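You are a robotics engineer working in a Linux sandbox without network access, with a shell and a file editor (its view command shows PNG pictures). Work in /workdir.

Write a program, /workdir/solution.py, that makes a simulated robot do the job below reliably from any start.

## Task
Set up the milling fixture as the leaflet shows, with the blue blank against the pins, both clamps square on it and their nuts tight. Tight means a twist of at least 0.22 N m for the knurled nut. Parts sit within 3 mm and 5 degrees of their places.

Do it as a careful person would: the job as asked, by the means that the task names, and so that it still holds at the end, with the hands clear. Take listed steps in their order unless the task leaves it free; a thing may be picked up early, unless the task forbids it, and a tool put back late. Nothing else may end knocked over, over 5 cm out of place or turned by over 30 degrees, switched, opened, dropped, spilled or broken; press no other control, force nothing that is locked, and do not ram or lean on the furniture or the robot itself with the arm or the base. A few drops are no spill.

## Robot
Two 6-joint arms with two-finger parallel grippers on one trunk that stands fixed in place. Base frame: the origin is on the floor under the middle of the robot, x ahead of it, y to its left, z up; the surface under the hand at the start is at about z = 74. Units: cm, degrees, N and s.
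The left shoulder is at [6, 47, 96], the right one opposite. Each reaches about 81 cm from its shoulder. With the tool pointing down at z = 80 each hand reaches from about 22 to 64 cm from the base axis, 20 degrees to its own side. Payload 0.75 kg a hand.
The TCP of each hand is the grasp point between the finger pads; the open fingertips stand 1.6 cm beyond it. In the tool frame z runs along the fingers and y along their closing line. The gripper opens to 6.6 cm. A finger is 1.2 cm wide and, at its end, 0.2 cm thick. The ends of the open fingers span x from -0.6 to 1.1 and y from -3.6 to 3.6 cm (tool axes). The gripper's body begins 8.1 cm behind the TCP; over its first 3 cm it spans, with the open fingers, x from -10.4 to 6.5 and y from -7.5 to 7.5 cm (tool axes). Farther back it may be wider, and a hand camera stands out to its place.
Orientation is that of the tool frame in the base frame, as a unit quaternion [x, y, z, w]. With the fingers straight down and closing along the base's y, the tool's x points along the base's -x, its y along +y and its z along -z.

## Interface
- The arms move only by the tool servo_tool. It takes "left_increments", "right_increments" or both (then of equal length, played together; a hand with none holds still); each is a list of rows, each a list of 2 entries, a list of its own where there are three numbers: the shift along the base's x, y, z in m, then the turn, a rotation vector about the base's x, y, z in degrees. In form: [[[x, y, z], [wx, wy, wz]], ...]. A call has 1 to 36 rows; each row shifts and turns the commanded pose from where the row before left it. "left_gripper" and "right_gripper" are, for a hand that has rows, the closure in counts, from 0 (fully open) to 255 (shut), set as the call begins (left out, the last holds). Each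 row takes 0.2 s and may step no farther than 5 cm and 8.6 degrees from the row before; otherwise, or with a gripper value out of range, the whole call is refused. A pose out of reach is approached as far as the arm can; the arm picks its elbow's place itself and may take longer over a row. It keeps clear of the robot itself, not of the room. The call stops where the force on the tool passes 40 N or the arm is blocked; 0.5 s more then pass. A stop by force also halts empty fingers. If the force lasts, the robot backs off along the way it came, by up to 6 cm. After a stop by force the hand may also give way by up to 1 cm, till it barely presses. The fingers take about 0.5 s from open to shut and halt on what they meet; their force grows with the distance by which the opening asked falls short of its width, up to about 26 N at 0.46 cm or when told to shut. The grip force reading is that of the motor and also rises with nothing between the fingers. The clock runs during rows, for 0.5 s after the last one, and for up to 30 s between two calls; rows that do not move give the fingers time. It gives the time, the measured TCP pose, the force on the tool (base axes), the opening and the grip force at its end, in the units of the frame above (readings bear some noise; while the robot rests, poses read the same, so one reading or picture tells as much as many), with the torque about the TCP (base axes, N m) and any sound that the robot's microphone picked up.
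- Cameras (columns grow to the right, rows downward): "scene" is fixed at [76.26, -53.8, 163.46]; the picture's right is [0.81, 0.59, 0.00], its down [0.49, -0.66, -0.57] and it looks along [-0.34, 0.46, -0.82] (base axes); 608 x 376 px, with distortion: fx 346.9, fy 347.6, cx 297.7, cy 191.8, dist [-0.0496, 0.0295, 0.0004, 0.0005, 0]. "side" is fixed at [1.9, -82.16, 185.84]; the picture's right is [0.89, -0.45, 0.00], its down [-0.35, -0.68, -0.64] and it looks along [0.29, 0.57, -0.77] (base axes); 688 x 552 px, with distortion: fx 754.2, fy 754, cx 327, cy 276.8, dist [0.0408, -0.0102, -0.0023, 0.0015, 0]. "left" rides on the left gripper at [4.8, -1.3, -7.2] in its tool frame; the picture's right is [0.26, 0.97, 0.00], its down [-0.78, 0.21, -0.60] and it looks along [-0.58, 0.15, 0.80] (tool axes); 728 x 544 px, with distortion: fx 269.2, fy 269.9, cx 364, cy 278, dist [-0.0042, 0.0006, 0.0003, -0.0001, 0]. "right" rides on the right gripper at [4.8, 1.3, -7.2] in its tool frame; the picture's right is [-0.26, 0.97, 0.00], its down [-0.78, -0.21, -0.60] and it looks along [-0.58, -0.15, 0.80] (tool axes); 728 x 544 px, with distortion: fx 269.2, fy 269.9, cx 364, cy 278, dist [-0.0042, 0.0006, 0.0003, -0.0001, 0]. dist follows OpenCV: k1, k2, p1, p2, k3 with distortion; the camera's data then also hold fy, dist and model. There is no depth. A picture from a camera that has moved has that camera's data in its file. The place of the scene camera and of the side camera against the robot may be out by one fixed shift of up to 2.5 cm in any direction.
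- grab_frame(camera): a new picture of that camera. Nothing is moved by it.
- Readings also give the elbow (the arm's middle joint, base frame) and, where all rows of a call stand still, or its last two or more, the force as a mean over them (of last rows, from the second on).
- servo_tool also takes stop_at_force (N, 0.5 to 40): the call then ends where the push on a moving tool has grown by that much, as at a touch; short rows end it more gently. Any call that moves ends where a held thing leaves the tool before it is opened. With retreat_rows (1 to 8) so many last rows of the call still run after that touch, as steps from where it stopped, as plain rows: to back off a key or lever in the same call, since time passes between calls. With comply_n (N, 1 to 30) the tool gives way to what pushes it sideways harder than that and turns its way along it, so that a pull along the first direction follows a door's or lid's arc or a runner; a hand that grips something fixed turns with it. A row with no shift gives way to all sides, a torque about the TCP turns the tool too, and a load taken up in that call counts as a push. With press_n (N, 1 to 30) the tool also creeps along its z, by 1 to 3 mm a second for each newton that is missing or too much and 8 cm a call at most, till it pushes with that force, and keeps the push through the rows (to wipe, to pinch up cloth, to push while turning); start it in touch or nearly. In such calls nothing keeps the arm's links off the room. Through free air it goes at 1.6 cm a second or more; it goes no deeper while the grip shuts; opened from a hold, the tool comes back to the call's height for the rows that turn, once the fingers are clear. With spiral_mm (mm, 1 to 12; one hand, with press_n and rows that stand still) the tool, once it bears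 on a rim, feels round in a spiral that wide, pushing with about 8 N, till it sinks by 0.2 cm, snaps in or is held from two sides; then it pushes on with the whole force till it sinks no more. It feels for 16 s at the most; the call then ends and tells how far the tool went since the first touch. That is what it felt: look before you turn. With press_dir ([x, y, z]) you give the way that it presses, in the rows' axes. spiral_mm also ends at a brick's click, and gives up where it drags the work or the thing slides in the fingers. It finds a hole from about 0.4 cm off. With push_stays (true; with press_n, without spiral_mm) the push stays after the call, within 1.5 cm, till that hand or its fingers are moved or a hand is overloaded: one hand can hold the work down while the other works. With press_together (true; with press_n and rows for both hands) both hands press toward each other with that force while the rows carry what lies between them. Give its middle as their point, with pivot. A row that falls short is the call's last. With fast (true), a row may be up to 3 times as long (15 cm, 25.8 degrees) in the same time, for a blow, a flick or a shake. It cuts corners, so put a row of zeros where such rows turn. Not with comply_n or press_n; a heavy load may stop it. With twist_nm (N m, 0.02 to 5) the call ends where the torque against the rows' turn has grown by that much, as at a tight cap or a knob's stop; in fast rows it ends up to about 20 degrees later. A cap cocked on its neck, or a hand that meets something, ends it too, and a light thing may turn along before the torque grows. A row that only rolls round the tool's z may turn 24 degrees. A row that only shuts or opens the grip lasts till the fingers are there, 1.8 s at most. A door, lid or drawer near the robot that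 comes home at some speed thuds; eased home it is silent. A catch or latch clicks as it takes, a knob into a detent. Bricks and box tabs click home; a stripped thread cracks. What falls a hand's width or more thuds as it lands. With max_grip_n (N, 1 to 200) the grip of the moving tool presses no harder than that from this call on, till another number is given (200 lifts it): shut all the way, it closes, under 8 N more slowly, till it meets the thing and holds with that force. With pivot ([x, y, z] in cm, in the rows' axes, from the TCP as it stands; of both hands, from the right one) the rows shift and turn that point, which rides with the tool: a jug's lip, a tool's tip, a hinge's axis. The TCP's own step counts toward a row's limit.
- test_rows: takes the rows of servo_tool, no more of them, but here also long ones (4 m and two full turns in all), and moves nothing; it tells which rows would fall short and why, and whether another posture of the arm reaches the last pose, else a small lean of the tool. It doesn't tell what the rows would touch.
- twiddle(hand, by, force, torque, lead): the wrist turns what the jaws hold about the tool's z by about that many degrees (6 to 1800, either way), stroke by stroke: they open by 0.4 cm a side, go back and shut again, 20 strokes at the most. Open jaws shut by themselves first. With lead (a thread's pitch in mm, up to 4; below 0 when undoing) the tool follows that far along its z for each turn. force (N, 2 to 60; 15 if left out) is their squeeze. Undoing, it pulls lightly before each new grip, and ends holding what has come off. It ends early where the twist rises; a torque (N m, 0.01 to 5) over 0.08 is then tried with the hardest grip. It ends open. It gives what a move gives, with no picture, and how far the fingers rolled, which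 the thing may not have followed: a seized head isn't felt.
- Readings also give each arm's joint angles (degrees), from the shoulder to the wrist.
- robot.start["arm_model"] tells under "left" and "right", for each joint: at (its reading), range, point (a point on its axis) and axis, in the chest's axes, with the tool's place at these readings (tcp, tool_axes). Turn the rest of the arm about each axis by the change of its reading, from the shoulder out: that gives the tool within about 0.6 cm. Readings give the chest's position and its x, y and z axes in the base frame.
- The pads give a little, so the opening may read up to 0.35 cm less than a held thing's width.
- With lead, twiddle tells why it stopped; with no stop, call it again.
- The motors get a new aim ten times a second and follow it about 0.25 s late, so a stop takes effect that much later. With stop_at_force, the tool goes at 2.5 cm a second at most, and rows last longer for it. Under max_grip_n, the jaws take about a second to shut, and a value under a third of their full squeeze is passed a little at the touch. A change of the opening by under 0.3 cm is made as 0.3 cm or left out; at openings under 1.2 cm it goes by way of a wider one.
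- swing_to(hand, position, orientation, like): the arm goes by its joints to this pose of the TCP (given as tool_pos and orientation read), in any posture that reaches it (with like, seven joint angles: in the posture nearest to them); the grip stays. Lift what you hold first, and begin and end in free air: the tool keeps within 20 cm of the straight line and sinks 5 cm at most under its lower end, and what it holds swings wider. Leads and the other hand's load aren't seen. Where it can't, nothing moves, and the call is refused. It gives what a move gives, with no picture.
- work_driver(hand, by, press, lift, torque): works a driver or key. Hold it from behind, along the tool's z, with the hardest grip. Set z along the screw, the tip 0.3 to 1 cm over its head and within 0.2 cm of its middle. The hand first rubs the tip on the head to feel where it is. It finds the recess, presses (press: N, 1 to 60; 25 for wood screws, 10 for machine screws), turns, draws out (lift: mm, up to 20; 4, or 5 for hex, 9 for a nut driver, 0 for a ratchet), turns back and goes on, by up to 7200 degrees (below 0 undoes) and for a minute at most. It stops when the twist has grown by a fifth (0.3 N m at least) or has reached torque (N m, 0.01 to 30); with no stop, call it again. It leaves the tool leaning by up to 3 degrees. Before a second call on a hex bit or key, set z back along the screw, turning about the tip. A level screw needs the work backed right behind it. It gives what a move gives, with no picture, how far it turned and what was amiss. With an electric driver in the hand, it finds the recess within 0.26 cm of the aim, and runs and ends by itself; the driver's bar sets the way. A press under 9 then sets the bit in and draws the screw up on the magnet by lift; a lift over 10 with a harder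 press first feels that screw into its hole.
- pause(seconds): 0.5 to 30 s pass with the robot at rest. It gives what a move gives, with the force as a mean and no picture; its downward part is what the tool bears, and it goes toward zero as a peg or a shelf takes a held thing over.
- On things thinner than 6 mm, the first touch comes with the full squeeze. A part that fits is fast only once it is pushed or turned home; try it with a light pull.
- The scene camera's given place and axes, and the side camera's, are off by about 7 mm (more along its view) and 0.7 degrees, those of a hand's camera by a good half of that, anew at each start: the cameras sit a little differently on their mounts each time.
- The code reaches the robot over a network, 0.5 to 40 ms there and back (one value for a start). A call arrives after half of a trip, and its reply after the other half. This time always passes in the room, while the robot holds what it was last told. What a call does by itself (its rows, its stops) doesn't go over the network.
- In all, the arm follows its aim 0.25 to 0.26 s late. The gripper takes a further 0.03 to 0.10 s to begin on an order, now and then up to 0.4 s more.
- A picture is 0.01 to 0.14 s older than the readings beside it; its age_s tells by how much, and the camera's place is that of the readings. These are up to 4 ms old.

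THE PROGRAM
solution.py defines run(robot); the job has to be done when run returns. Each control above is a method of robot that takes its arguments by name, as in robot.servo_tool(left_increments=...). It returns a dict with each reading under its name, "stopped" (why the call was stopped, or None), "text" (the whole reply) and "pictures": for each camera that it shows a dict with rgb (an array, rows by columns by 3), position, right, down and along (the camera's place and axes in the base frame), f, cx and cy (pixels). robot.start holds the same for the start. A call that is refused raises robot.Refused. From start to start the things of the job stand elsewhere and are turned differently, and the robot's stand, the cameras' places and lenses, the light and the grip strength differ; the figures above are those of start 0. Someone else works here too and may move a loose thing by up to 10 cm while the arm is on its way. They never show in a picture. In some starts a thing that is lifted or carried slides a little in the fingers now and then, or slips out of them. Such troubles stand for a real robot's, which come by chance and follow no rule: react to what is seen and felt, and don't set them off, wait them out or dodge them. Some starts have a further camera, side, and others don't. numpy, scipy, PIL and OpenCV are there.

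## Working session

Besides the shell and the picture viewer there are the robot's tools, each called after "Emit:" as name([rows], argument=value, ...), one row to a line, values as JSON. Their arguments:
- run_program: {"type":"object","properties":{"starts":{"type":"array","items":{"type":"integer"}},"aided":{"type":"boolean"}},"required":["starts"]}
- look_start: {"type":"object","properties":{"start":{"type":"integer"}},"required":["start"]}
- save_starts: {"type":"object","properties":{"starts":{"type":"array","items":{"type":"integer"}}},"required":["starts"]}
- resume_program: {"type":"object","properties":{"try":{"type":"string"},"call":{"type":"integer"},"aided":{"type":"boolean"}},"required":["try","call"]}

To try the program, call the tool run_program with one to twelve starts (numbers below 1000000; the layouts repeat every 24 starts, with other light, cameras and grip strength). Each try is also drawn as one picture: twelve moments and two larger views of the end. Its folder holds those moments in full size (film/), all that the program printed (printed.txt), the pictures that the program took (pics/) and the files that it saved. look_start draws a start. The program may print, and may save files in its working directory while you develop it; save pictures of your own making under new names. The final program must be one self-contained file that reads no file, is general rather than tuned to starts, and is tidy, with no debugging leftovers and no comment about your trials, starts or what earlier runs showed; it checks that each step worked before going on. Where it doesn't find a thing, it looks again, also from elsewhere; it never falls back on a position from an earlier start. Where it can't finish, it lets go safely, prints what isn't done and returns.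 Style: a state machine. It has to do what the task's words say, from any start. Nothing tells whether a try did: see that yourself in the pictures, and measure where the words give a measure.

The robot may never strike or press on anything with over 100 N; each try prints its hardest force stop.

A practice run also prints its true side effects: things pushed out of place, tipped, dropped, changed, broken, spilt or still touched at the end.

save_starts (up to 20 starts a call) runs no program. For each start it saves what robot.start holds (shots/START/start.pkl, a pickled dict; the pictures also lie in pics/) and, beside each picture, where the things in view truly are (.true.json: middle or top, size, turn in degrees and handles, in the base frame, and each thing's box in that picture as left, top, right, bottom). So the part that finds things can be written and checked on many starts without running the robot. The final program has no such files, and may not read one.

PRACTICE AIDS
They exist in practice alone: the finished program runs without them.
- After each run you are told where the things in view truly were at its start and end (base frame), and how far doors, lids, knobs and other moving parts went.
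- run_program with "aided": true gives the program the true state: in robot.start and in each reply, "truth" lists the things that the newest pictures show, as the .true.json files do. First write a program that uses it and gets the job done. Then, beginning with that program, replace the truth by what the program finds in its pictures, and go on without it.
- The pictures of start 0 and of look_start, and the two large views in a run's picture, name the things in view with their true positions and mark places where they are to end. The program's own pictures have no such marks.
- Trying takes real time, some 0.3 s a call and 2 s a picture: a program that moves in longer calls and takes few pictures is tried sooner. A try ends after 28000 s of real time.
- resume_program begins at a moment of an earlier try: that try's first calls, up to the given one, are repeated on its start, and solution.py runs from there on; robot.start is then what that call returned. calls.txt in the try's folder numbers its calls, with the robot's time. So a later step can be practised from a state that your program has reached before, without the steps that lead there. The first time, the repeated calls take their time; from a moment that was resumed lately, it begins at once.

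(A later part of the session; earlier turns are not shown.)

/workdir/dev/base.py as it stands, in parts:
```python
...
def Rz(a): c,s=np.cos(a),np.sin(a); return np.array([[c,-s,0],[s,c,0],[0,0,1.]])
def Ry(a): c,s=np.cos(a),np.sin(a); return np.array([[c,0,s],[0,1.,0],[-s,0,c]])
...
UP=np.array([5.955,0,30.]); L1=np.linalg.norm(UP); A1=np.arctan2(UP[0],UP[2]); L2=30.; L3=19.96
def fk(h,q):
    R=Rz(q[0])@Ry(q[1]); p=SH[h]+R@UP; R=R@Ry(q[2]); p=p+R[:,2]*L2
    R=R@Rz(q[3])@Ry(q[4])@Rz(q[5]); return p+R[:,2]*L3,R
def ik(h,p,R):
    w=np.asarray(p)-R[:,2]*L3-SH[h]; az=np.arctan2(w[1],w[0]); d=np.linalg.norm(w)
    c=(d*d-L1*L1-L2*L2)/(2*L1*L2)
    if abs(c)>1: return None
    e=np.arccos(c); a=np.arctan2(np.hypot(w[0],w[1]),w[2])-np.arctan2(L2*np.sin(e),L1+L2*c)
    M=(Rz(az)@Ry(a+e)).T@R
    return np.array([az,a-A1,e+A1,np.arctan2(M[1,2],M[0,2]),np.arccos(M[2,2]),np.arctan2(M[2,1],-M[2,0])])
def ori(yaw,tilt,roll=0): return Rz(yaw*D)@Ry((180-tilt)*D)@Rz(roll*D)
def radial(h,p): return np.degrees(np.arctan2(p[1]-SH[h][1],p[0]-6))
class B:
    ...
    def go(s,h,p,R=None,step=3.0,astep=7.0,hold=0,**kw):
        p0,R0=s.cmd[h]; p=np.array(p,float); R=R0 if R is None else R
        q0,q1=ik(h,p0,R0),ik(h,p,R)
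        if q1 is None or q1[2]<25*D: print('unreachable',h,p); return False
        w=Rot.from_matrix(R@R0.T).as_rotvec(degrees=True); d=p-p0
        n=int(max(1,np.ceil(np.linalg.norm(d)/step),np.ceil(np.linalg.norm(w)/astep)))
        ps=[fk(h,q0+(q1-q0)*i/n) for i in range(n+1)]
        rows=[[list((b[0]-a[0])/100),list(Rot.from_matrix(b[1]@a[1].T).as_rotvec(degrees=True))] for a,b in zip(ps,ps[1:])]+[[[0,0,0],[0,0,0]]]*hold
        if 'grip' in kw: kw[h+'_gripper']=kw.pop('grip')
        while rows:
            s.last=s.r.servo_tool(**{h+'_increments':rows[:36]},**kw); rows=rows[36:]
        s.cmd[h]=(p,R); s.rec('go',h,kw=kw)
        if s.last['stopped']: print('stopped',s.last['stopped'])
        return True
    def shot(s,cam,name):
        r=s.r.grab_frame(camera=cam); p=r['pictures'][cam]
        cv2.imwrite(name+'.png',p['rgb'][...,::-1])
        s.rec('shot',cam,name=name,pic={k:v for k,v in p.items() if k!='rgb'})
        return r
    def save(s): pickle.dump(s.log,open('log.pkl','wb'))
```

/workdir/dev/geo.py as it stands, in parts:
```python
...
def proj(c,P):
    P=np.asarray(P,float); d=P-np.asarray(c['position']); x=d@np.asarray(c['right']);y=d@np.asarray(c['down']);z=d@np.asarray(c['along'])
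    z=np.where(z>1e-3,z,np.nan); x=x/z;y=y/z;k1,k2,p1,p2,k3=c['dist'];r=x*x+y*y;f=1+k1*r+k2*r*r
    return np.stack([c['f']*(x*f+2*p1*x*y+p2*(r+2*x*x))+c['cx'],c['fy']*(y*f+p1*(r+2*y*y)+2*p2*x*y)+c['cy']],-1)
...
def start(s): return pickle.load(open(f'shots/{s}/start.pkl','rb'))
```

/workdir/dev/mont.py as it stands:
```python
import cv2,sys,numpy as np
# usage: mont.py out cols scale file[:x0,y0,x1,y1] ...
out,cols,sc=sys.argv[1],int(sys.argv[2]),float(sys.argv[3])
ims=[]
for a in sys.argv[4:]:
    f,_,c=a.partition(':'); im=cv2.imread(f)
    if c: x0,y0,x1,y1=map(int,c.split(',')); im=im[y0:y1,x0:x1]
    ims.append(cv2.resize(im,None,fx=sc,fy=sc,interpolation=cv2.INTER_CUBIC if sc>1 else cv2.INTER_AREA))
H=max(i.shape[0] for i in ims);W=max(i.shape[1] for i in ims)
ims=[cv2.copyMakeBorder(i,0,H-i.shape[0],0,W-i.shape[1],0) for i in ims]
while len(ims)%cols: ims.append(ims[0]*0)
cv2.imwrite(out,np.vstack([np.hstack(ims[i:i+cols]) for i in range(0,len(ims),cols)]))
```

View /workdir/dev/m.png

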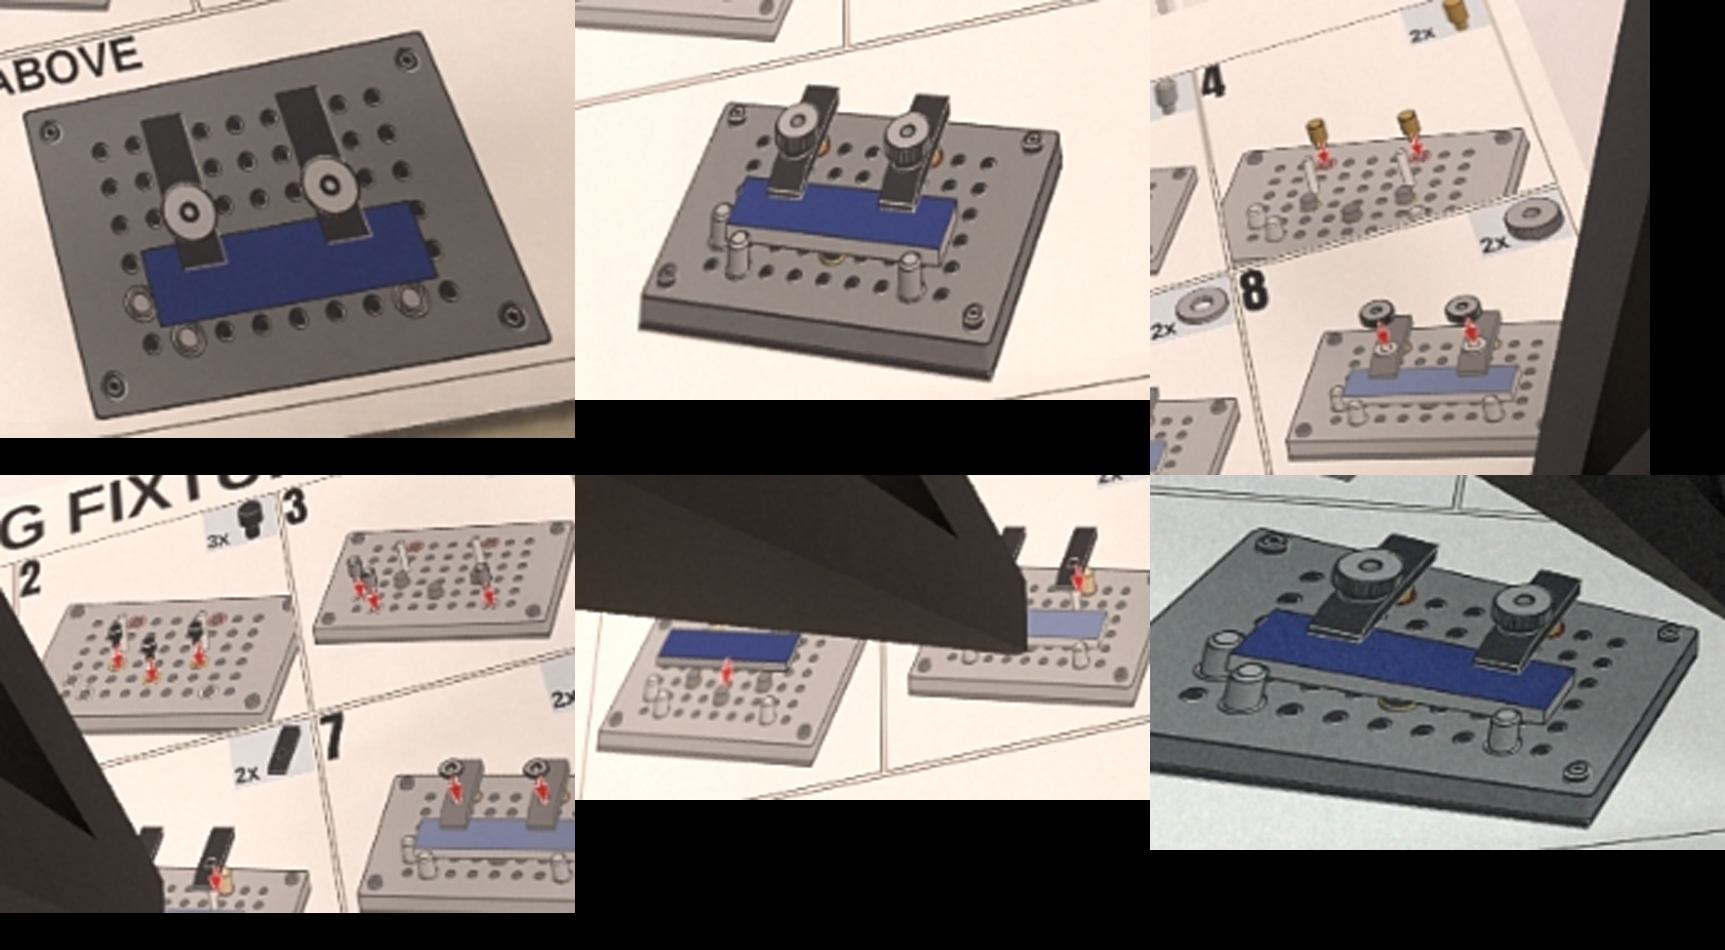

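View /workdir/dev/m2.png

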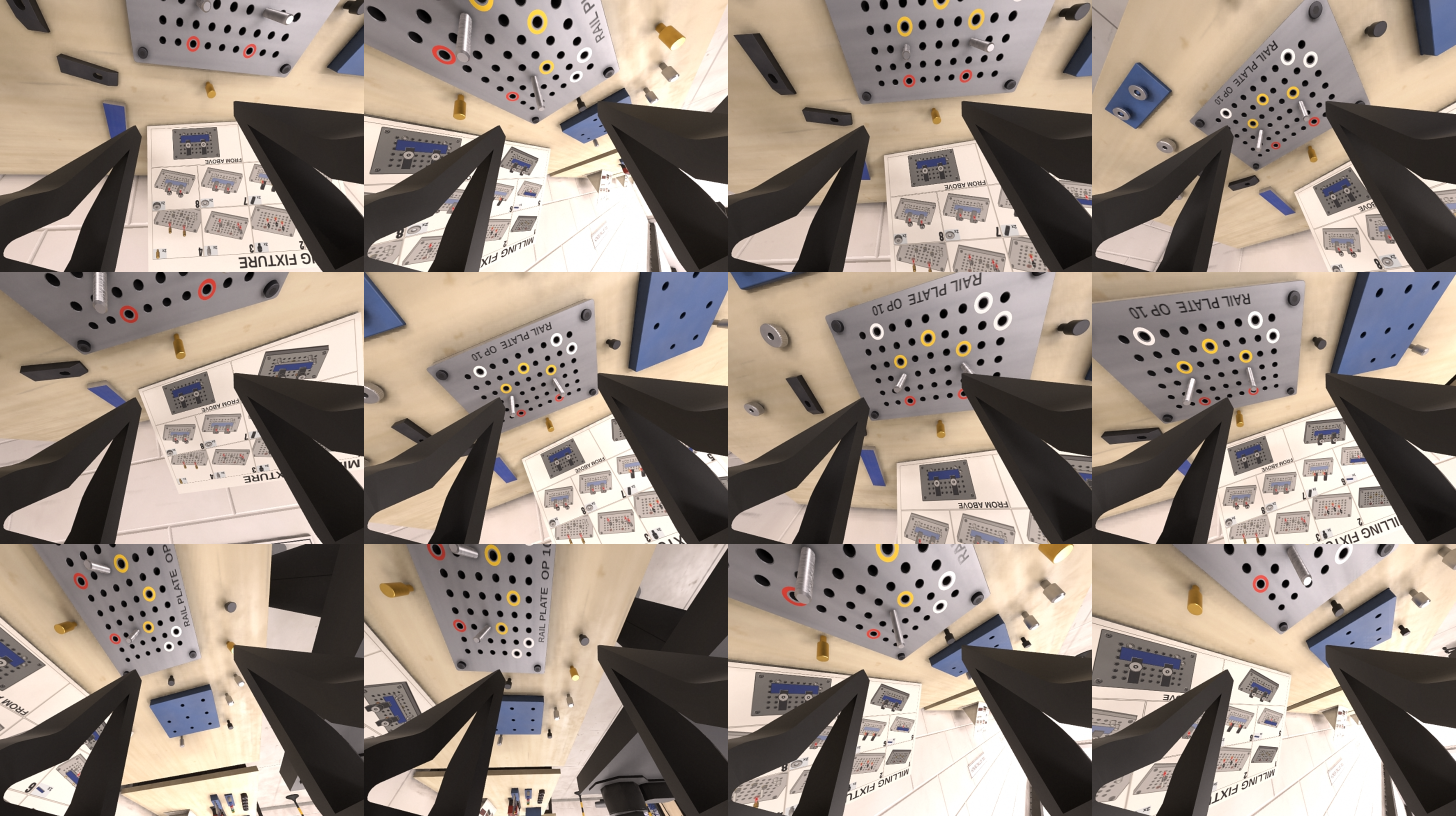

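```bash
cd /workdir; cat > dev/vis.py <<'E'
import numpy as np, cv2, json, pickle
from scipy.spatial.transform import Rotation as Rot
from scipy.optimize import least_squares
def rv(v): return cv2.Rodrigues(np.asarray(v,float))[0]
class View:
    def __init__(s,pic,rgb=None):
        s.rgb=pic['rgb'] if rgb is None else rgb
        s.t=np.array(pic['position'],float)
        u,_,v=np.linalg.svd(np.array([pic['right'],pic['down'],pic['along']],float).T); s.R=u@v
        s.t0,s.R0=s.t.copy(),s.R.copy()
        s.f=np.array([pic['f'],pic['fy']]); s.c=np.array([pic['cx'],pic['cy']],float); s.k=np.array(pic['dist'],float)
        s.gray=s.rgb.astype(np.float32).mean(2)
    def project(s,P,R=None,t=None):
        d=(np.asarray(P,float)-(s.t if t is None else t))@(s.R if R is None else R)
        z=np.maximum(d[...,2],1e-3); x=d[...,0]/z; y=d[...,1]/z; r=np.minimum(x*x+y*y,4); k1,k2,p1,p2,_=s.k; g=1+k1*r+k2*r*r
        return np.stack([x*g+2*p1*x*y+p2*(r+2*x*x),y*g+p1*(r+2*y*y)+2*p2*x*y],-1)*s.f+s.c
    def rays(s,uv):
        K=np.array([[s.f[0],0,s.c[0]],[0,s.f[1],s.c[1]],[0,0,1]])
        n=cv2.undistortPoints(np.asarray(uv,float).reshape(-1,1,2),K,s.k).reshape(-1,2)
        d=np.c_[n,np.ones(len(n))]@s.R.T; return d/np.linalg.norm(d,axis=1)[:,None]
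    def hit(s,uv,z):
        d=s.rays(uv); return s.t+d*((z-s.t[2])/d[:,2])[:,None]
    def sample(s,img,P,fill=np.nan):
        uv=np.clip(s.project(P),-9,9999).astype(np.float32); sh=uv.shape[:-1]; uv=uv.reshape(-1,sh[-1],2)
        o=cv2.remap(img,uv[...,0],uv[...,1],cv2.INTER_LINEAR,borderValue=(fill,)*4)
        return o.reshape(sh+img.shape[2:])
    def top(s,img,c,z,hx,hy,ppc):
        X,Y=np.meshgrid(c[0]+np.arange(hx,-hx,-1/ppc),c[1]+np.arange(hy,-hy,-1/ppc),indexing='ij')
        P=np.stack([X,Y,X*0+z],-1); return s.sample(img,P,0),P
def load(path):
    pic=json.load(open(path+'.json')); return View(pic,cv2.imread(path+'.png')[...,::-1].copy())
ZP=76.4
GRID=np.array([[(r-2.5)*2,(4-c)*2,0] for r in range(6) for c in range(9)],float)
RING={1:'w',7:'w',9:'w',13:'y',20:'y',24:'y',47:'r',51:'r'}; STUD=(29,33)
def disc(r,n):
    a=np.arange(-n,n+1); return np.clip(r+.5-np.hypot(*np.meshgrid(a,a)),0,1).astype(np.float32)
def blobs(v,c,hx=20,hy=26):
    ppc=12; im,P=v.top(v.rgb.astype(np.float32),c,ZP,hx,hy,ppc); g=im.max(2)
    a=disc(.33*ppc,12); b=disc(.8*ppc,12)-disc(.58*ppc,12)
    i=cv2.filter2D(g,-1,a/a.sum()); o=cv2.erode(cv2.blur(g,(3,3)),(b>.5).astype(np.uint8)); s=(o-i)/(o+15)
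    s=cv2.GaussianBlur(s,(0,0),1.2); pk=(s==cv2.dilate(s,np.ones((11,11))))&(s>.15)
    col=cv2.filter2D(im,-1,b/b.sum())[pk]
    return P[pk],col
def pnp(v,P,uv,prior=.02):
    R0,t0=v.R.copy(),v.t.copy()
    f=lambda x:np.r_[(v.project(P,rv(x[:3])@R0,t0+x[3:])-uv).ravel(),prior*x[:3]*30,prior*x[3:]]
    x=least_squares(f,np.zeros(6),loss='soft_l1',f_scale=.3).x
    v.R,v.t=rv(x[:3])@R0,t0+x[3:]; return np.linalg.norm(v.project(P)-uv,axis=1)
def search(v,c):
    P,col=blobs(v,c)
    if len(P)<8: return None
    uv=v.project(P); r,g,b=col.T; med=np.median(col,0); n=col/med
    lab=np.where(n[:,0]/n[:,1]>1.35,'r',np.where(n[:,1]/n[:,2]>1.35,'y',np.where(n.min(1)>1.2,'w','-')))
    z=P[:,0]+1j*P[:,1]; G=GRID[:,0]+1j*GRID[:,1]; want=np.array([RING.get(i,'-') for i in range(54)])
    pairs=[(i,j) for i in np.flatnonzero((lab=='r')|(lab=='y')) for j in RING if RING[j]==lab[i]]
    best=(0,)
    for a,(i,j) in enumerate(pairs):
        for k,l in pairs[:a]:
            if i==k or j==l: continue
            m=(z[i]-z[k])/(G[j]-G[l])
            if not .75<abs(m)<1.3 or abs(np.angle(m))>.6: continue
            w=z[i]+m*(G-G[j])
            for it in range(4):
                d=abs(w[:,None]-z); nn=d.argmin(1); ok=d.min(1)<.5
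                if ok.sum()<6: break
                A=np.c_[np.ones(54),GRID[:,:2]] if ok.sum()<14 else np.c_[np.ones(54),GRID[:,:2],GRID[:,:2]**2,GRID[:,0]*GRID[:,1]]
                w=A@np.linalg.lstsq(A[ok],z[nn[ok]],rcond=1e-4)[0]
            sc=ok.sum()+3*(ok&(want!='-')&(want==lab[nn])).sum()-3*(ok&(want!=lab[nn])).sum()
            if sc>best[0]: best=(sc,np.flatnonzero(ok),uv[nn[ok]])
    return best if best[0]>12 else None
def holes(v,H,reach=.45):
    k=16; a=np.arange(-22,23)/k; off=np.stack(list(np.meshgrid(a,a,indexing='ij'))+[np.zeros((45,45))],-1)
    pat=v.sample(v.rgb.max(2).astype(np.float32),H[:,None,None]+off); m=int(reach*k); n=10
    T=-disc(.44*k,n); M=disc(.62*k,n)
    out=[]
    for i,p in enumerate(pat):
        p=p[22-n-m:23+n+m,22-n-m:23+n+m]
        if np.isnan(p).any(): continue
        s=np.nan_to_num(cv2.matchTemplate(p,T,cv2.TM_CCOEFF_NORMED,mask=M),posinf=0); y,x=np.unravel_index(s.argmax(),s.shape)
        if s[y,x]<.75 or not(0<y<2*m and 0<x<2*m): continue
        sub=lambda l,c,r:.5*(l-r)/(l-2*c+r)
        out.append((i,H[i]+np.array([y-m+sub(*s[y-1:y+2,x]),x-m+sub(*s[y,x-1:x+2]),0])/k))
    if not out: return np.zeros(0,int),np.zeros((0,2))
    return np.array([o[0] for o in out]),v.project(np.array([o[1] for o in out]))
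def fit(v,c):
    r=search(v,c)
    if r is None: return None
    H=GRID+[c[0],c[1],ZP]; pnp(v,H[r[1]],r[2])
    for it in range(3):
        i,uv=holes(v,H)
        if len(i)<6: return None
        e=pnp(v,H[i],uv)
    v.idx,v.uv,v.err=i,uv,e
    return v
E
cat > dev/t2.py <<'E'
import sys,glob,time; sys.path.insert(0,'dev')
from vis import *
fs=sorted(glob.glob('runs/005_start0/pics/*right.png'))[5:]; tops=[]
for f in fs:
    v=load(f[:-4]); t=time.time()
    if fit(v,(46,-10)) is None: print(f[-13:],'none'); continue
    print(f[-13:],len(v.idx),'%.2f'%np.median(v.err),(v.t-v.t0).round(2),Rot.from_matrix(v.R@v.R0.T).as_rotvec(degrees=True).round(2),'%.2f'%(time.time()-t))
    tops.append(v.top(v.rgb,(46,-10),ZP,10,14,28)[0])
cv2.imwrite('dev/m.png',np.hstack([tops[5],tops[6]])[...,::-1])
E
python3 dev/t2.py
```

```text
014_right.png 19 0.08 [ 1.18  0.18 -0.63] [ 1.01  0.39 -5.17] 0.27
016_right.png 31 0.06 [ 1.24  0.44 -0.43] [ 0.78  3.02 -4.4 ] 0.23
019_right.png 33 0.07 [ 1.41  0.03 -0.66] [ 0.53  0.57 -4.94] 0.23
021_right.png 47 0.09 [ 1.59 -0.3  -0.69] [-0.25  0.52 -4.89] 0.27
023_right.png 8 0.09 [ 1.84 -0.06 -0.5 ] [ 2.78  0.45 -4.97] 0.15
026_right.png 46 0.07 [ 1.62  0.04 -0.77] [ 0.12  1.06 -5.06] 0.28
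028_right.png 45 0.08 [ 1.31 -0.15 -0.68] [-0.43 -0.06 -4.97] 0.27
030_right.png 49 0.09 [ 1.57  0.14 -0.55] [ 0.73  1.81 -5.02] 0.27
033_right.png 39 0.09 [ 0.99  0.06 -0.69] [-0.25  0.67 -5.15] 0.23
035_right.png 35 0.06 [ 0.86  0.08 -0.61] [-0.5   1.04 -5.22] 0.22
037_right.png 27 0.08 [ 1.26  0.46 -0.43] [ 1.14  3.03 -4.08] 0.23
040_right.png none
042_right.png 43 0.11 [ 1.66  0.23 -0.55] [ 1.69  2.2  -4.79] 0.27
044_right.png 49 0.10 [ 1.65  0.19 -0.58] [ 1.9   0.84 -4.84] 0.29
047_right.png 47 0.05 [ 1.02  0.07 -0.69] [-0.25  0.08 -5.33] 0.29
049_right.png none
051_right.png 32 0.12 [ 1.92  0.07 -0.46] [ 2.61  1.07 -4.79] 0.26
```

View /workdir/dev/m.png

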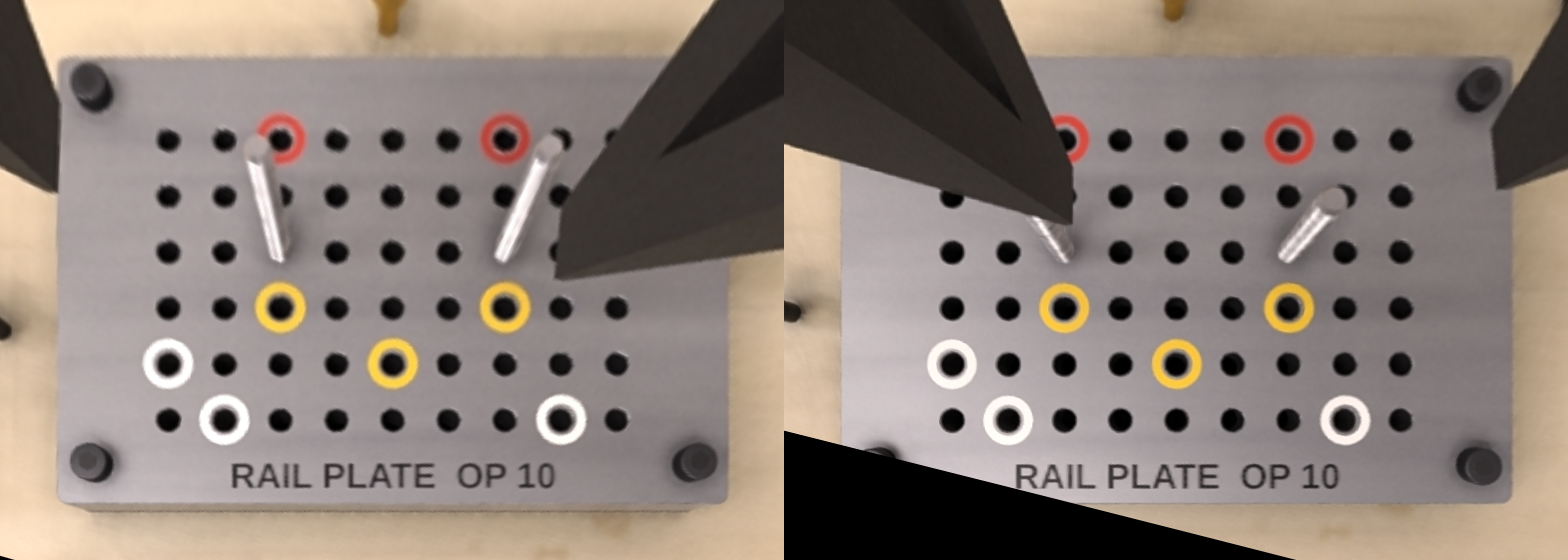

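```bash
cd /workdir; python3 - <<'E'
s=open('dev/base.py').read()
old=s[s.index("        ps=[fk(h,q0+(q1-q0)*i/n)"):s.index("        if 'grip' in kw")]
new='''        while True:
            ps=[fk(h,q0+(q1-q0)*i/n) for i in range(n+1)]
            rows=[[list((b[0]-a[0])/100),list(Rot.from_matrix(b[1]@a[1].T).as_rotvec(degrees=True))] for a,b in zip(ps,ps[1:])]
            if max(max(np.linalg.norm(r[0])/.045,np.linalg.norm(r[1])/8.4) for r in rows)<1: break
            n+=1
        rows+=[[[0,0,0],[0,0,0]]]*hold
'''
open('dev/base.py','w').write(s.replace(old,new))
E
cat dev/base.py > solution.py; cat >> solution.py <<'E'
def run(robot):
    b=B(robot); t0=time.time()
    c=robot.start['pictures']['scene']['position']
    P=np.array([47.,0,76]) if c[1]<0 else np.array([50.,1,76])
    rng=np.random.default_rng(2)
    b.go('left',[30,35,100],ori(0,0)); b.go('right',[30,-35,100],ori(0,0))
    for h,o,sg in (('left','right',1),('right','left',-1)):
        b.go(h,[38,sg*10,95],ori(0,0))
        n=0
        while n<22:
            t=rng.uniform(-5,50); p=P+[rng.uniform(-14,4),sg*rng.uniform(-3,14),rng.uniform(13,20)]
            R=ori(radial(h,p)+rng.uniform(-45,45),t,rng.uniform(-60,60)*(t<20))
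            q=ik(h,p,R)
            if q is None or q[2]<30*D: continue
            d=(P-(p+R@[4.8,0,-7.2]))@R; 
            if abs(np.arctan2(d[1],d[2]))>.55 or not -.9<np.arctan2(d[0],d[2])<.1: continue
            b.go(h,p,R); b.shot(h,f'{h}_cal{n:02d}')
            if n%4==0:
                for k,s in enumerate((1,-1)):
                    b.go(h,*fk(h,q+s*2.5*D*np.array([1,-.5,-1,2,2,2]))); b.go(h,p,R); b.shot(h,f'{h}_cal{n:02d}_{k}')
            n+=1
        p=np.array([40,sg*14,90.]); R=ori(radial(h,p),0); b.go(h,p,R)
        # small steps
        for ax in range(3):
            for s in [1]*8+[-1]*12+[1]*4:
                p=p+np.eye(3)[ax]*.15*s; b.go(h,p,R)
        b.go(h,[45,sg*42,84],ori(0,0))
        for g in (0,80,160,200,230,255):
            b.go(h,[45,sg*42,84],grip=g,hold=3); b.shot(h,f'{h}_fing{g}')
        b.go(h,[30,sg*35,100],ori(0,0),grip=0)
    b.go('left',[40,9,92],ori(-90,40)); 
    for i,y in enumerate((0,45,90,135,180)):
        b.go('right',[40,-14,90],ori(y-50,0)); b.shot('left',f'grip{i}')
    b.save(); print('real',t0,time.time()-t0,'sim',b.last['time'])
E
```

```text
(no output)
```

Emit:
run_program(starts=[7,4])

```text
start 7: the program ran to its end; ended at 311 s after 349 calls; force stops 0; side effects: none; picture: runs/006_start7/film.png
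truly, at the start (base frame, cm): rest button middle [34.2, 1.2, 75.3], turned 64.0 degrees; rest button middle [37.6, 38.0, 75.3], turned -153.0 degrees; rest button middle [35.1, 25.9, 75.3], turned 141.0 degrees; locating pin middle [37.5, 29.8, 75.8], turned -72.0 degrees; locating pin middle [33.7, 18.9, 75.8], turned 48.0 degrees; locating pin middle [33.2, 7.3, 75.8], turned 144.0 degrees; heel post middle [35.4, 33.3, 75.9], turned 55.0 degrees; heel post middle [64.7, 14.9, 75.9], turned 84.0 degrees; blued blank middle [70.4, -31.4, 74.6], turned -20.0 degrees; strap clamp middle [57.2, -17.9, 74.6], turned 31.0 degrees; thick washer middle [39.8, -23.1, 75.9], turned -98.0 degrees; strap clamp middle [39.1, -13.6, 74.6], turned -122.0 degrees; thick washer middle [39.0, -29.0, 75.9], turned -98.0 degrees; knurled nut middle [49.9, -42.1, 74.8], turned 52.0 degrees; knurled nut middle [57.3, -26.8, 74.8], turned -63.0 degrees; washer board middle [39.4, -26.1, 75.0], turned -98.0 degrees
truly, at the end (base frame, cm): rest button middle [34.2, 1.2, 75.3], turned 64.0 degrees; rest button middle [37.6, 38.0, 75.3], turned -153.0 degrees; rest button middle [35.1, 25.9, 75.3], turned 141.0 degrees; locating pin middle [37.5, 29.8, 75.8], turned -72.0 degrees; locating pin middle [33.7, 18.9, 75.8], turned 48.0 degrees; locating pin middle [33.2, 7.3, 75.8], turned 144.0 degrees; heel post middle [35.4, 33.3, 75.9], turned 55.0 degrees; heel post middle [64.7, 14.9, 75.9], turned 84.0 degrees; blued blank middle [70.4, -31.4, 74.6], turned -20.0 degrees; strap clamp middle [57.2, -17.9, 74.6], turned 31.0 degrees; thick washer middle [39.8, -23.1, 75.9], turned -98.0 degrees; strap clamp middle [39.1, -13.6, 74.6], turned -122.0 degrees; thick washer middle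 [39.0, -29.0, 75.9], turned -98.0 degrees; knurled nut middle [49.9, -42.1, 74.8], turned 52.0 degrees; knurled nut middle [57.3, -26.8, 74.8], turned -63.0 degrees; washer board middle [39.4, -26.1, 75.0], turned -98.0 degrees
real 1798168221.7716756 590.7516703605652 sim 310.8

start 4: the program ran to its end; ended at 309 s after 349 calls; force stops 0; side effects: none; picture: runs/006_start4/film.png
truly, at the start (base frame, cm): rest button middle [42.7, 40.0, 75.3], turned -101.0 degrees; rest button middle [64.8, 27.5, 75.3], turned 104.0 degrees; rest button middle [38.6, 36.8, 75.3], turned 110.0 degrees; locating pin middle [38.7, 28.8, 74.7], turned 84.0 degrees; locating pin middle [41.9, 16.0, 75.8], turned 126.0 degrees; locating pin middle [57.2, 17.2, 75.8], turned -119.0 degrees; heel post middle [33.9, 29.8, 75.9], turned -85.0 degrees; heel post middle [38.5, -0.6, 75.9], turned 49.0 degrees; blued blank middle [64.0, -19.1, 74.6], turned 74.0 degrees; strap clamp middle [44.7, -16.9, 74.6], turned 72.0 degrees; thick washer middle [38.5, -26.5, 75.9], turned -120.0 degrees; strap clamp middle [54.3, -25.9, 74.6], turned -179.0 degrees; thick washer middle [35.6, -31.8, 75.9], turned -120.0 degrees; knurled nut middle [45.9, -35.9, 74.8], turned -150.0 degrees; knurled nut middle [56.4, -37.3, 74.8], turned -152.0 degrees; pin stand middle [49.0, 27.0, 75.1], turned -90.0 degrees
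truly, at the end (base frame, cm): rest button middle [42.7, 40.0, 75.3], turned -101.0 degrees; rest button middle [64.8, 27.5, 75.3], turned 104.0 degrees; rest button middle [38.6, 36.8, 75.3], turned 110.0 degrees; locating pin middle [38.7, 28.8, 74.7], turned 84.0 degrees; locating pin middle [41.9, 16.0, 75.8], turned 126.0 degrees; locating pin middle [57.2, 17.2, 75.8], turned -119.0 degrees; heel post middle [33.9, 29.8, 75.9], turned -85.0 degrees; heel post middle [38.5, -0.6, 75.9], turned 49.0 degrees; blued blank middle [64.0, -19.1, 74.6], turned 74.0 degrees; strap clamp middle [44.7, -16.9, 74.6], turned 72.0 degrees; thick washer middle [38.5, -26.5, 75.9], turned -120.0 degrees; strap clamp middle [54.3, -25.9, 74.6], turned -179.0 degrees; thick washer middle [35.6, -31.8, 75.9], turned -120.0 degrees; knurled nut middle [45.9, -35.9, 74.8], turned -150.0 degrees; knurled nut middle [56.4, -37.3, 74.8], turned -152.0 degrees; washer board middle [37.0, -29.1, 75.0], turned -120.0 degrees
real 1798168220.808553 586.1606187820435 sim 308.5
```

```bash
cd /workdir; cat > dev/t3.py <<'E'
import sys,glob,time; sys.path.insert(0,'dev')
from vis import *; from base import *
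out={}
for s,c in ((7,(48,-1)),(4,(50,1))):
    log=pickle.load(open(f'runs/006_start{s}/log.pkl','rb')); obs=[]; prev={}
    for i,e in enumerate(log):
        h=e['h']
        q=ik(h,np.array(e['r'][h+'_tool_pos']),Rot.from_quat(e['r'][h+'_orientation']).as_matrix())
        if e['kind']=='go': dq=q-prev.get(h,q); prev[h]=q
        if e['kind']=='shot' and 'cal' in e['name']:
            v=View(e['pic'],cv2.imread(f"runs/006_start{s}/{e['name']}.png")[...,::-1].copy())
            if fit(v,c) is None or len(v.idx)<14: print(e['name'],'none'); continue
            obs.append(dict(h=h,name=e['name'],q=q,qc=ik(h,*e['cmd'][h]),dq=dq,R=v.R,t=v.t-[c[0],c[1],0],R0=v.R0,t0=v.t0,n=len(v.idx),err=np.median(v.err),idx=v.idx,uv=v.uv,pic=e['pic'],r=e['r']))
    out[s]=obs
pickle.dump(out,open('dev/cal.pkl','wb'))
E
python3 dev/t3.py | tr '\n' ' '
cat > dev/t4.py <<'E'
import sys; sys.path.insert(0,'dev')
from vis import *; from base import *
np.set_printoptions(precision=2,suppress=True,linewidth=200)
out=pickle.load(open('dev/cal.pkl','rb'))
def mount(o):
    p,R=fk(o['h'],o['q']); return R.T@(o['t0']-p),R.T@o['R0']
def grav(h,q):
    # potential gradient with rough masses
    def U(q):
        R=Rz(q[0])@Ry(q[1]); e=R@UP; R=R@Ry(q[2]); w=e+R[:,2]*L2; R=R@Rz(q[3])@Ry(q[4])@Rz(q[5])
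        return .8*e[2]*.7+1.0*(e[2]*.4+w[2]*.6)+1.0*(w[2]+R[2,2]*8.-R[2,0]*.5)
    return np.array([(U(q+1e-5*d)-U(q))/1e-5 for d in np.eye(6)])*.0981
for s,obs in out.items():
  for h in ('left','right'):
    O=[o for o in obs if o['h']==h]; mt,mR=mount(O[0]); G=[grav(h,o['q']) for o in O]
    for mode in (0,1,2,3):
        def f(x):
            r=[]
            for o,g in zip(O,G):
                q=o['q']+x[:6]*D
                if mode>=1: q=q-x[16:22]*g*D
                if mode==2: q=q-x[22:28]*np.sign(o['dq'])*D
                if mode==3: q=q-x[22:28]*np.tanh(g/.05)*D
                p,R=fk(h,q); t=p+R@(mt+x[6:9]); Rc=R@rv(x[9:12]*D)@mR
                Z=Rz(x[15]*D)
                r+=list((Z@o['t']+x[12:15]-t)*10)+list(Rot.from_matrix(Z@o['R']@Rc.T).as_rotvec(degrees=True)*5)
            return np.r_[r,x[:6]/3*.3,x[6:9]/.3*.3,x[9:12]/.3*.3,x[14]*30,x[15]*30,x[16:]*.1]
        x=np.zeros(28); x[12]=48; R=least_squares(f,x); x=R.x; r=R.fun[:6*len(O)].reshape(-1,6)
        print(s,h,len(O),mode,'rms mm %.2f deg %.2f'%(r[:,:3].std(),r[:,3:].std()/5),'off',x[:6],'cam',x[6:9],x[9:12],'plate',x[12:14],'k',x[[17,18,19,20,21]],'b',x[22:] if mode>1 else '')
E
python3 dev/t4.py
```

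```text
right_cal15 none right_cal06 none 7 left 34 0 rms mm 0.33 deg 0.07 off [ 0.8  -0.42  0.46 -2.49  0.95 -0.04] cam [ 0.06  0.17 -0.1 ] [-0.1  -0.15 -0.02] plate [49.41 -0.17] k [0. 0. 0. 0. 0.] b 
7 left 34 1 rms mm 0.33 deg 0.07 off [ 0.81 -0.36  0.2  -2.49  0.93 -0.03] cam [ 0.06  0.17 -0.1 ] [-0.1  -0.15 -0.02] plate [49.41 -0.17] k [-0.01  0.06  0.02  0.12  2.37] b 
7 left 34 2 rms mm 0.33 deg 0.07 off [ 0.8  -0.36  0.21 -2.49  0.93 -0.04] cam [ 0.06  0.17 -0.1 ] [-0.1  -0.16 -0.02] plate [49.41 -0.17] k [-0.01  0.06  0.02  0.12  2.54] b [-0.   -0.   -0.    0.01  0.    0.01]
7 left 34 3 rms mm 0.33 deg 0.07 off [ 0.8  -0.18  0.11 -2.49  0.93 -0.03] cam [ 0.06  0.17 -0.1 ] [-0.1  -0.16 -0.02] plate [49.41 -0.17] k [-0.01  0.05 -0.04  0.12  0.03] b [-0.   -0.18  0.11  0.02  0.    0.26]
7 right 33 0 rms mm 0.21 deg 0.07 off [ 0.68 -0.01  0.09 -2.5  -1.75  1.22] cam [-0.67  0.18  0.53] [-0.41 -0.13 -0.02] plate [50.63 -0.3 ] k [0. 0. 0. 0. 0.] b 
7 right 33 1 rms mm 0.22 deg 0.07 off [ 0.7  -0.17  0.08 -2.5  -1.78  1.24] cam [-0.66  0.18  0.54] [-0.41 -0.16 -0.02] plate [50.6  -0.32] k [0.01 0.03 0.16 0.08 0.85] b 
7 right 33 2 rms mm 0.22 deg 0.06 off [ 0.7  -0.19  0.02 -2.5  -1.78  1.24] cam [-0.67  0.18  0.54] [-0.41 -0.18 -0.02] plate [50.59 -0.32] k [0.01 0.05 0.14 0.07 0.39] b [-0.01  0.01  0.01  0.02  0.   -0.01]
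7 right 33 3 rms mm 0.22 deg 0.06 off [ 0.7  -0.08  0.04 -2.49 -1.78  1.23] cam [-0.67  0.18  0.54] [-0.41 -0.18 -0.02] plate [50.59 -0.32] k [ 0.01  0.03 -0.08  0.06  0.03] b [-0.   -0.08  0.04  0.07  0.01  0.1 ]
4 left 34 0 rms mm 0.29 deg 0.07 off [-1.05  0.19 -0.1   3.78  0.59 -1.29] cam [ 0.16 -0.28  0.29] [-0.11  0.05  0.01] plate [49.92  0.41] k [0. 0. 0. 0. 0.] b 
4 left 34 1 rms mm 0.29 deg 0.07 off [-1.06  0.19 -0.02  3.78  0.6  -1.29] cam [ 0.16 -0.27  0.29] [-0.12  0.04  0.01] plate [49.92  0.4 ] k [-0.   -0.02  0.03 -0.04 -1.63] b 
4 left 34 2 rms mm 0.29 deg 0.06 off [-1.06  0.2  -0.1   3.78  0.59 -1.3 ] cam [ 0.16 -0.28  0.29] [-0.12  0.04  0.01] plate [49.91  0.41] k [-0.    0.01  0.05 -0.06 -1.08] b [-0.    0.    0.01  0.01  0.02  0.02]
4 left 34 3 rms mm 0.29 deg 0.07 off [-1.07  0.09 -0.04  3.78  0.61 -1.3 ] cam [ 0.16 -0.27  0.29] [-0.12  0.05  0.01] plate [49.92  0.4 ] k [-0.   -0.    0.    0.08 -0.  ] b [-0.    0.09 -0.04  0.   -0.04 -0.27]
4 right 33 0 rms mm 0.29 deg 0.06 off [-0.73 -0.01 -0.03  1.89 -2.49 -1.92] cam [-0.28  0.32 -0.44] [ 0.01  0.21 -0.05] plate [50.95  0.1 ] k [0. 0. 0. 0. 0.] b 
4 right 33 1 rms mm 0.27 deg 0.06 off [-0.72 -0.18  0.09  1.89 -2.5  -1.9 ] cam [-0.26  0.32 -0.43] [ 0.02  0.24 -0.05] plate [50.93  0.1 ] k [ 0.02 -0.02 -0.17  0.03  0.76] b 
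4 right 33 2 rms mm 0.27 deg 0.06 off [-0.72 -0.18  0.05  1.88 -2.5  -1.9 ] cam [-0.27  0.33 -0.43] [ 0.01  0.23 -0.05] plate [50.92  0.1 ] k [ 0.01 -0.01 -0.19 -0.01  0.33] b [-0.    0.01  0.02  0.02  0.02  0.01]
4 right 33 3 rms mm 0.27 deg 0.06 off [-0.71 -0.09  0.05  1.89 -2.51 -1.9 ] cam [-0.26  0.32 -0.43] [ 0.02  0.25 -0.05] plate [50.93  0.11] k [ 0.02 -0.03 -0.01 -0.03  0.02] b [ 0.   -0.09  0.05 -0.04  0.03  0.12]
```

```bash
cd /workdir; cat > dev/t5.py <<'E'
import sys; sys.path.insert(0,'dev')
from vis import *; from base import *
np.set_printoptions(precision=2,suppress=True,linewidth=200)
def qread(e,h): return ik(h,np.array(e['r'][h+'_tool_pos']),Rot.from_quat(e['r'][h+'_orientation']).as_matrix())
for s in (7,4):
  log=pickle.load(open(f'runs/006_start{s}/log.pkl','rb'))
  for h in ('left','right'):
    E=[e for e in log if e['kind']=='go' and e['h']==h]
    qc=np.array([ik(h,*e['cmd'][h]) for e in E])/D; q=np.array([qread(e,h) for e in E])/D
    dq=np.diff(qc,axis=0); er=(qc-q)[1:]
    big=np.array([np.linalg.norm(b['cmd'][h][0]-a['cmd'][h][0])>.5 for a,b in zip(E,E[1:])])
    print(s,h,' | '.join('%.2f±%.2f %.2f±%.2f'%(er[big&(dq[:,j]>1.5),j].mean(),er[big&(dq[:,j]>1.5),j].std(),er[big&(dq[:,j]<-1.5),j].mean(),er[big&(dq[:,j]<-1.5),j].std()) for j in range(6)))
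    if s==7 and h=='left':
        i0=np.flatnonzero(~big)[0]
        for i in list(range(i0,i0+24,2))+list(range(i0+48,i0+72,2)):
            e=E[i+1]; print(e['cmd'][h][0],np.array(e['r'][h+'_tool_pos']),er[i],e['r'][h+'_force'])
E
python3 dev/t5.py; r=runs/006_start7; python3 dev/mont.py dev/m.png 3 0.75 $r/grip[0-2].png $r/left_fing80.png $r/left_fing200.png $r/right_fing160.png
```

```text
7 left -0.13±0.17 -0.45±0.22 | 0.63±0.47 -0.88±0.68 | 0.13±0.98 -1.00±1.52 | 0.76±0.78 0.56±0.70 | -0.30±1.36 -0.50±1.14 | -0.25±0.71 -0.66±0.57
[40.15 14.   90.  ] [39.46 14.23 90.  ] [ 0.    0.97 -1.63  0.95  0.28 -0.22] [-4.1, 3.3, -0.6]
[40.45 14.   90.  ] [39.8  14.12 89.94] [ 0.06  0.74 -1.37  0.95  0.24 -0.31] [-4.5, 4.1, -1.0]
[40.75 14.   90.  ] [40.12 14.24 89.9 ] [-0.06  0.85 -1.64  0.94  0.39 -0.43] [-3.3, 2.2, -0.3]
[41.05 14.   90.  ] [40.44 14.16 89.86] [-0.01  0.7  -1.47  0.94  0.37 -0.33] [-4.1, 3.6, -0.4]
[41.05 14.   90.  ] [40.53 14.1  89.81] [-0.03  0.47 -1.18  0.94  0.31 -0.35] [-1.7, 1.9, 0.3]
[40.75 14.   90.  ] [40.51 14.16 89.68] [-0.31  0.07 -0.77  0.94  0.3  -0.63] [3.2, -3.2, 0.4]
[40.45 14.   90.  ] [40.38 14.25 89.44] [-0.52 -0.38 -0.51  0.92  0.23 -0.88] [3.5, -2.8, 0.0]
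[40.15 14.   90.  ] [40.15 14.4  89.12] [-0.72 -0.73 -0.56  0.94  0.28 -0.95] [4.2, -4.5, 0.2]
[39.85 14.   90.  ] [39.82 14.42 89.22] [-0.72 -0.6  -0.59  0.94  0.18 -0.95] [5.2, -4.8, -0.3]
[39.55 14.   90.  ] [39.53 14.43 89.22] [-0.74 -0.6  -0.6   0.95  0.19 -0.98] [4.9, -3.4, -0.7]
[39.55 14.   90.  ] [39.37 14.42 89.21] [-0.6  -0.41 -0.94  0.95  0.35 -0.84] [4.6, -3.7, -0.9]
[39.85 14.   90.  ] [39.34 14.45 89.23] [-0.36  0.02 -1.61  1.    0.48 -0.62] [-1.6, 0.2, -1.0]
[40.   14.   90.15] [39.69 14.09 89.82] [-0.24  0.09 -0.83  1.06  0.4  -0.5 ] [2.0, -3.2, 0.3]
[40.   14.   90.45] [39.58 14.19 89.79] [-0.26 -0.15 -1.1   1.13  0.44 -0.54] [1.7, -1.2, 0.2]
[40.   14.   90.75] [39.52 14.29 89.8 ] [-0.29 -0.29 -1.46  1.1   0.68 -0.46] [0.9, -1.4, -1.5]
[40.   14.   91.05] [39.42 14.35 89.97] [-0.22 -0.41 -1.51  1.01  0.45 -0.35] [-1.0, 0.7, -2.3]
[40.   14.   91.05] [39.43 14.35 90.04] [-0.23 -0.38 -1.43  1.01  0.33 -0.36] [-0.7, 0.1, -2.3]
[40.   14.   90.75] [39.52 14.25 90.06] [-0.26 -0.16 -1.13  1.1   0.23 -0.41] [2.0, -2.3, -0.9]
[40.   14.   90.45] [39.63 14.18 90.08] [-0.28  0.03 -0.81  1.08  0.08 -0.53] [2.6, -0.1, 0.4]
[40.   14.   90.15] [39.65 14.14 89.84] [-0.27  0.16 -0.9   1.11  0.29 -0.54] [2.7, -2.4, 0.4]
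[40.   14.   89.85] [39.7  14.09 89.81] [-0.26  0.44 -0.82  1.09  0.29 -0.53] [-0.2, -0.6, 2.1]
[40.   14.   89.55] [39.68 14.14 89.6 ] [-0.27  0.65 -1.    1.04  0.37 -0.54] [1.4, -2.6, 0.9]
[40.   14.   89.55] [39.7  14.14 89.57] [-0.28  0.61 -0.98  1.04  0.4  -0.55] [-0.3, -0.6, 1.3]
[40.   14.   89.85] [39.6  14.26 89.56] [-0.33  0.38 -1.24  1.11  0.41 -0.62] [-1.5, 1.2, 0.4]
7 right 0.59±0.22 0.29±0.25 | 0.26±0.91 -0.76±0.51 | 0.73±1.13 -0.17±1.58 | -1.41±2.57 -1.12±1.03 | -0.96±1.42 -1.53±1.51 | 1.14±0.94 0.81±2.98
4 left -0.15±0.21 -0.38±0.23 | 0.06±0.54 -1.35±0.86 | 0.20±0.75 -0.52±1.08 | 0.97±0.81 0.58±1.46 | -0.17±1.23 -0.43±1.13 | -0.41±0.83 -0.79±1.33
4 right 0.52±0.21 0.30±0.21 | 0.60±0.65 -0.79±0.53 | 0.16±0.75 -0.79±0.96 | -1.48±1.91 -1.84±0.98 | -0.36±1.23 -0.54±1.17 | 1.20±0.80 1.61±2.21
```

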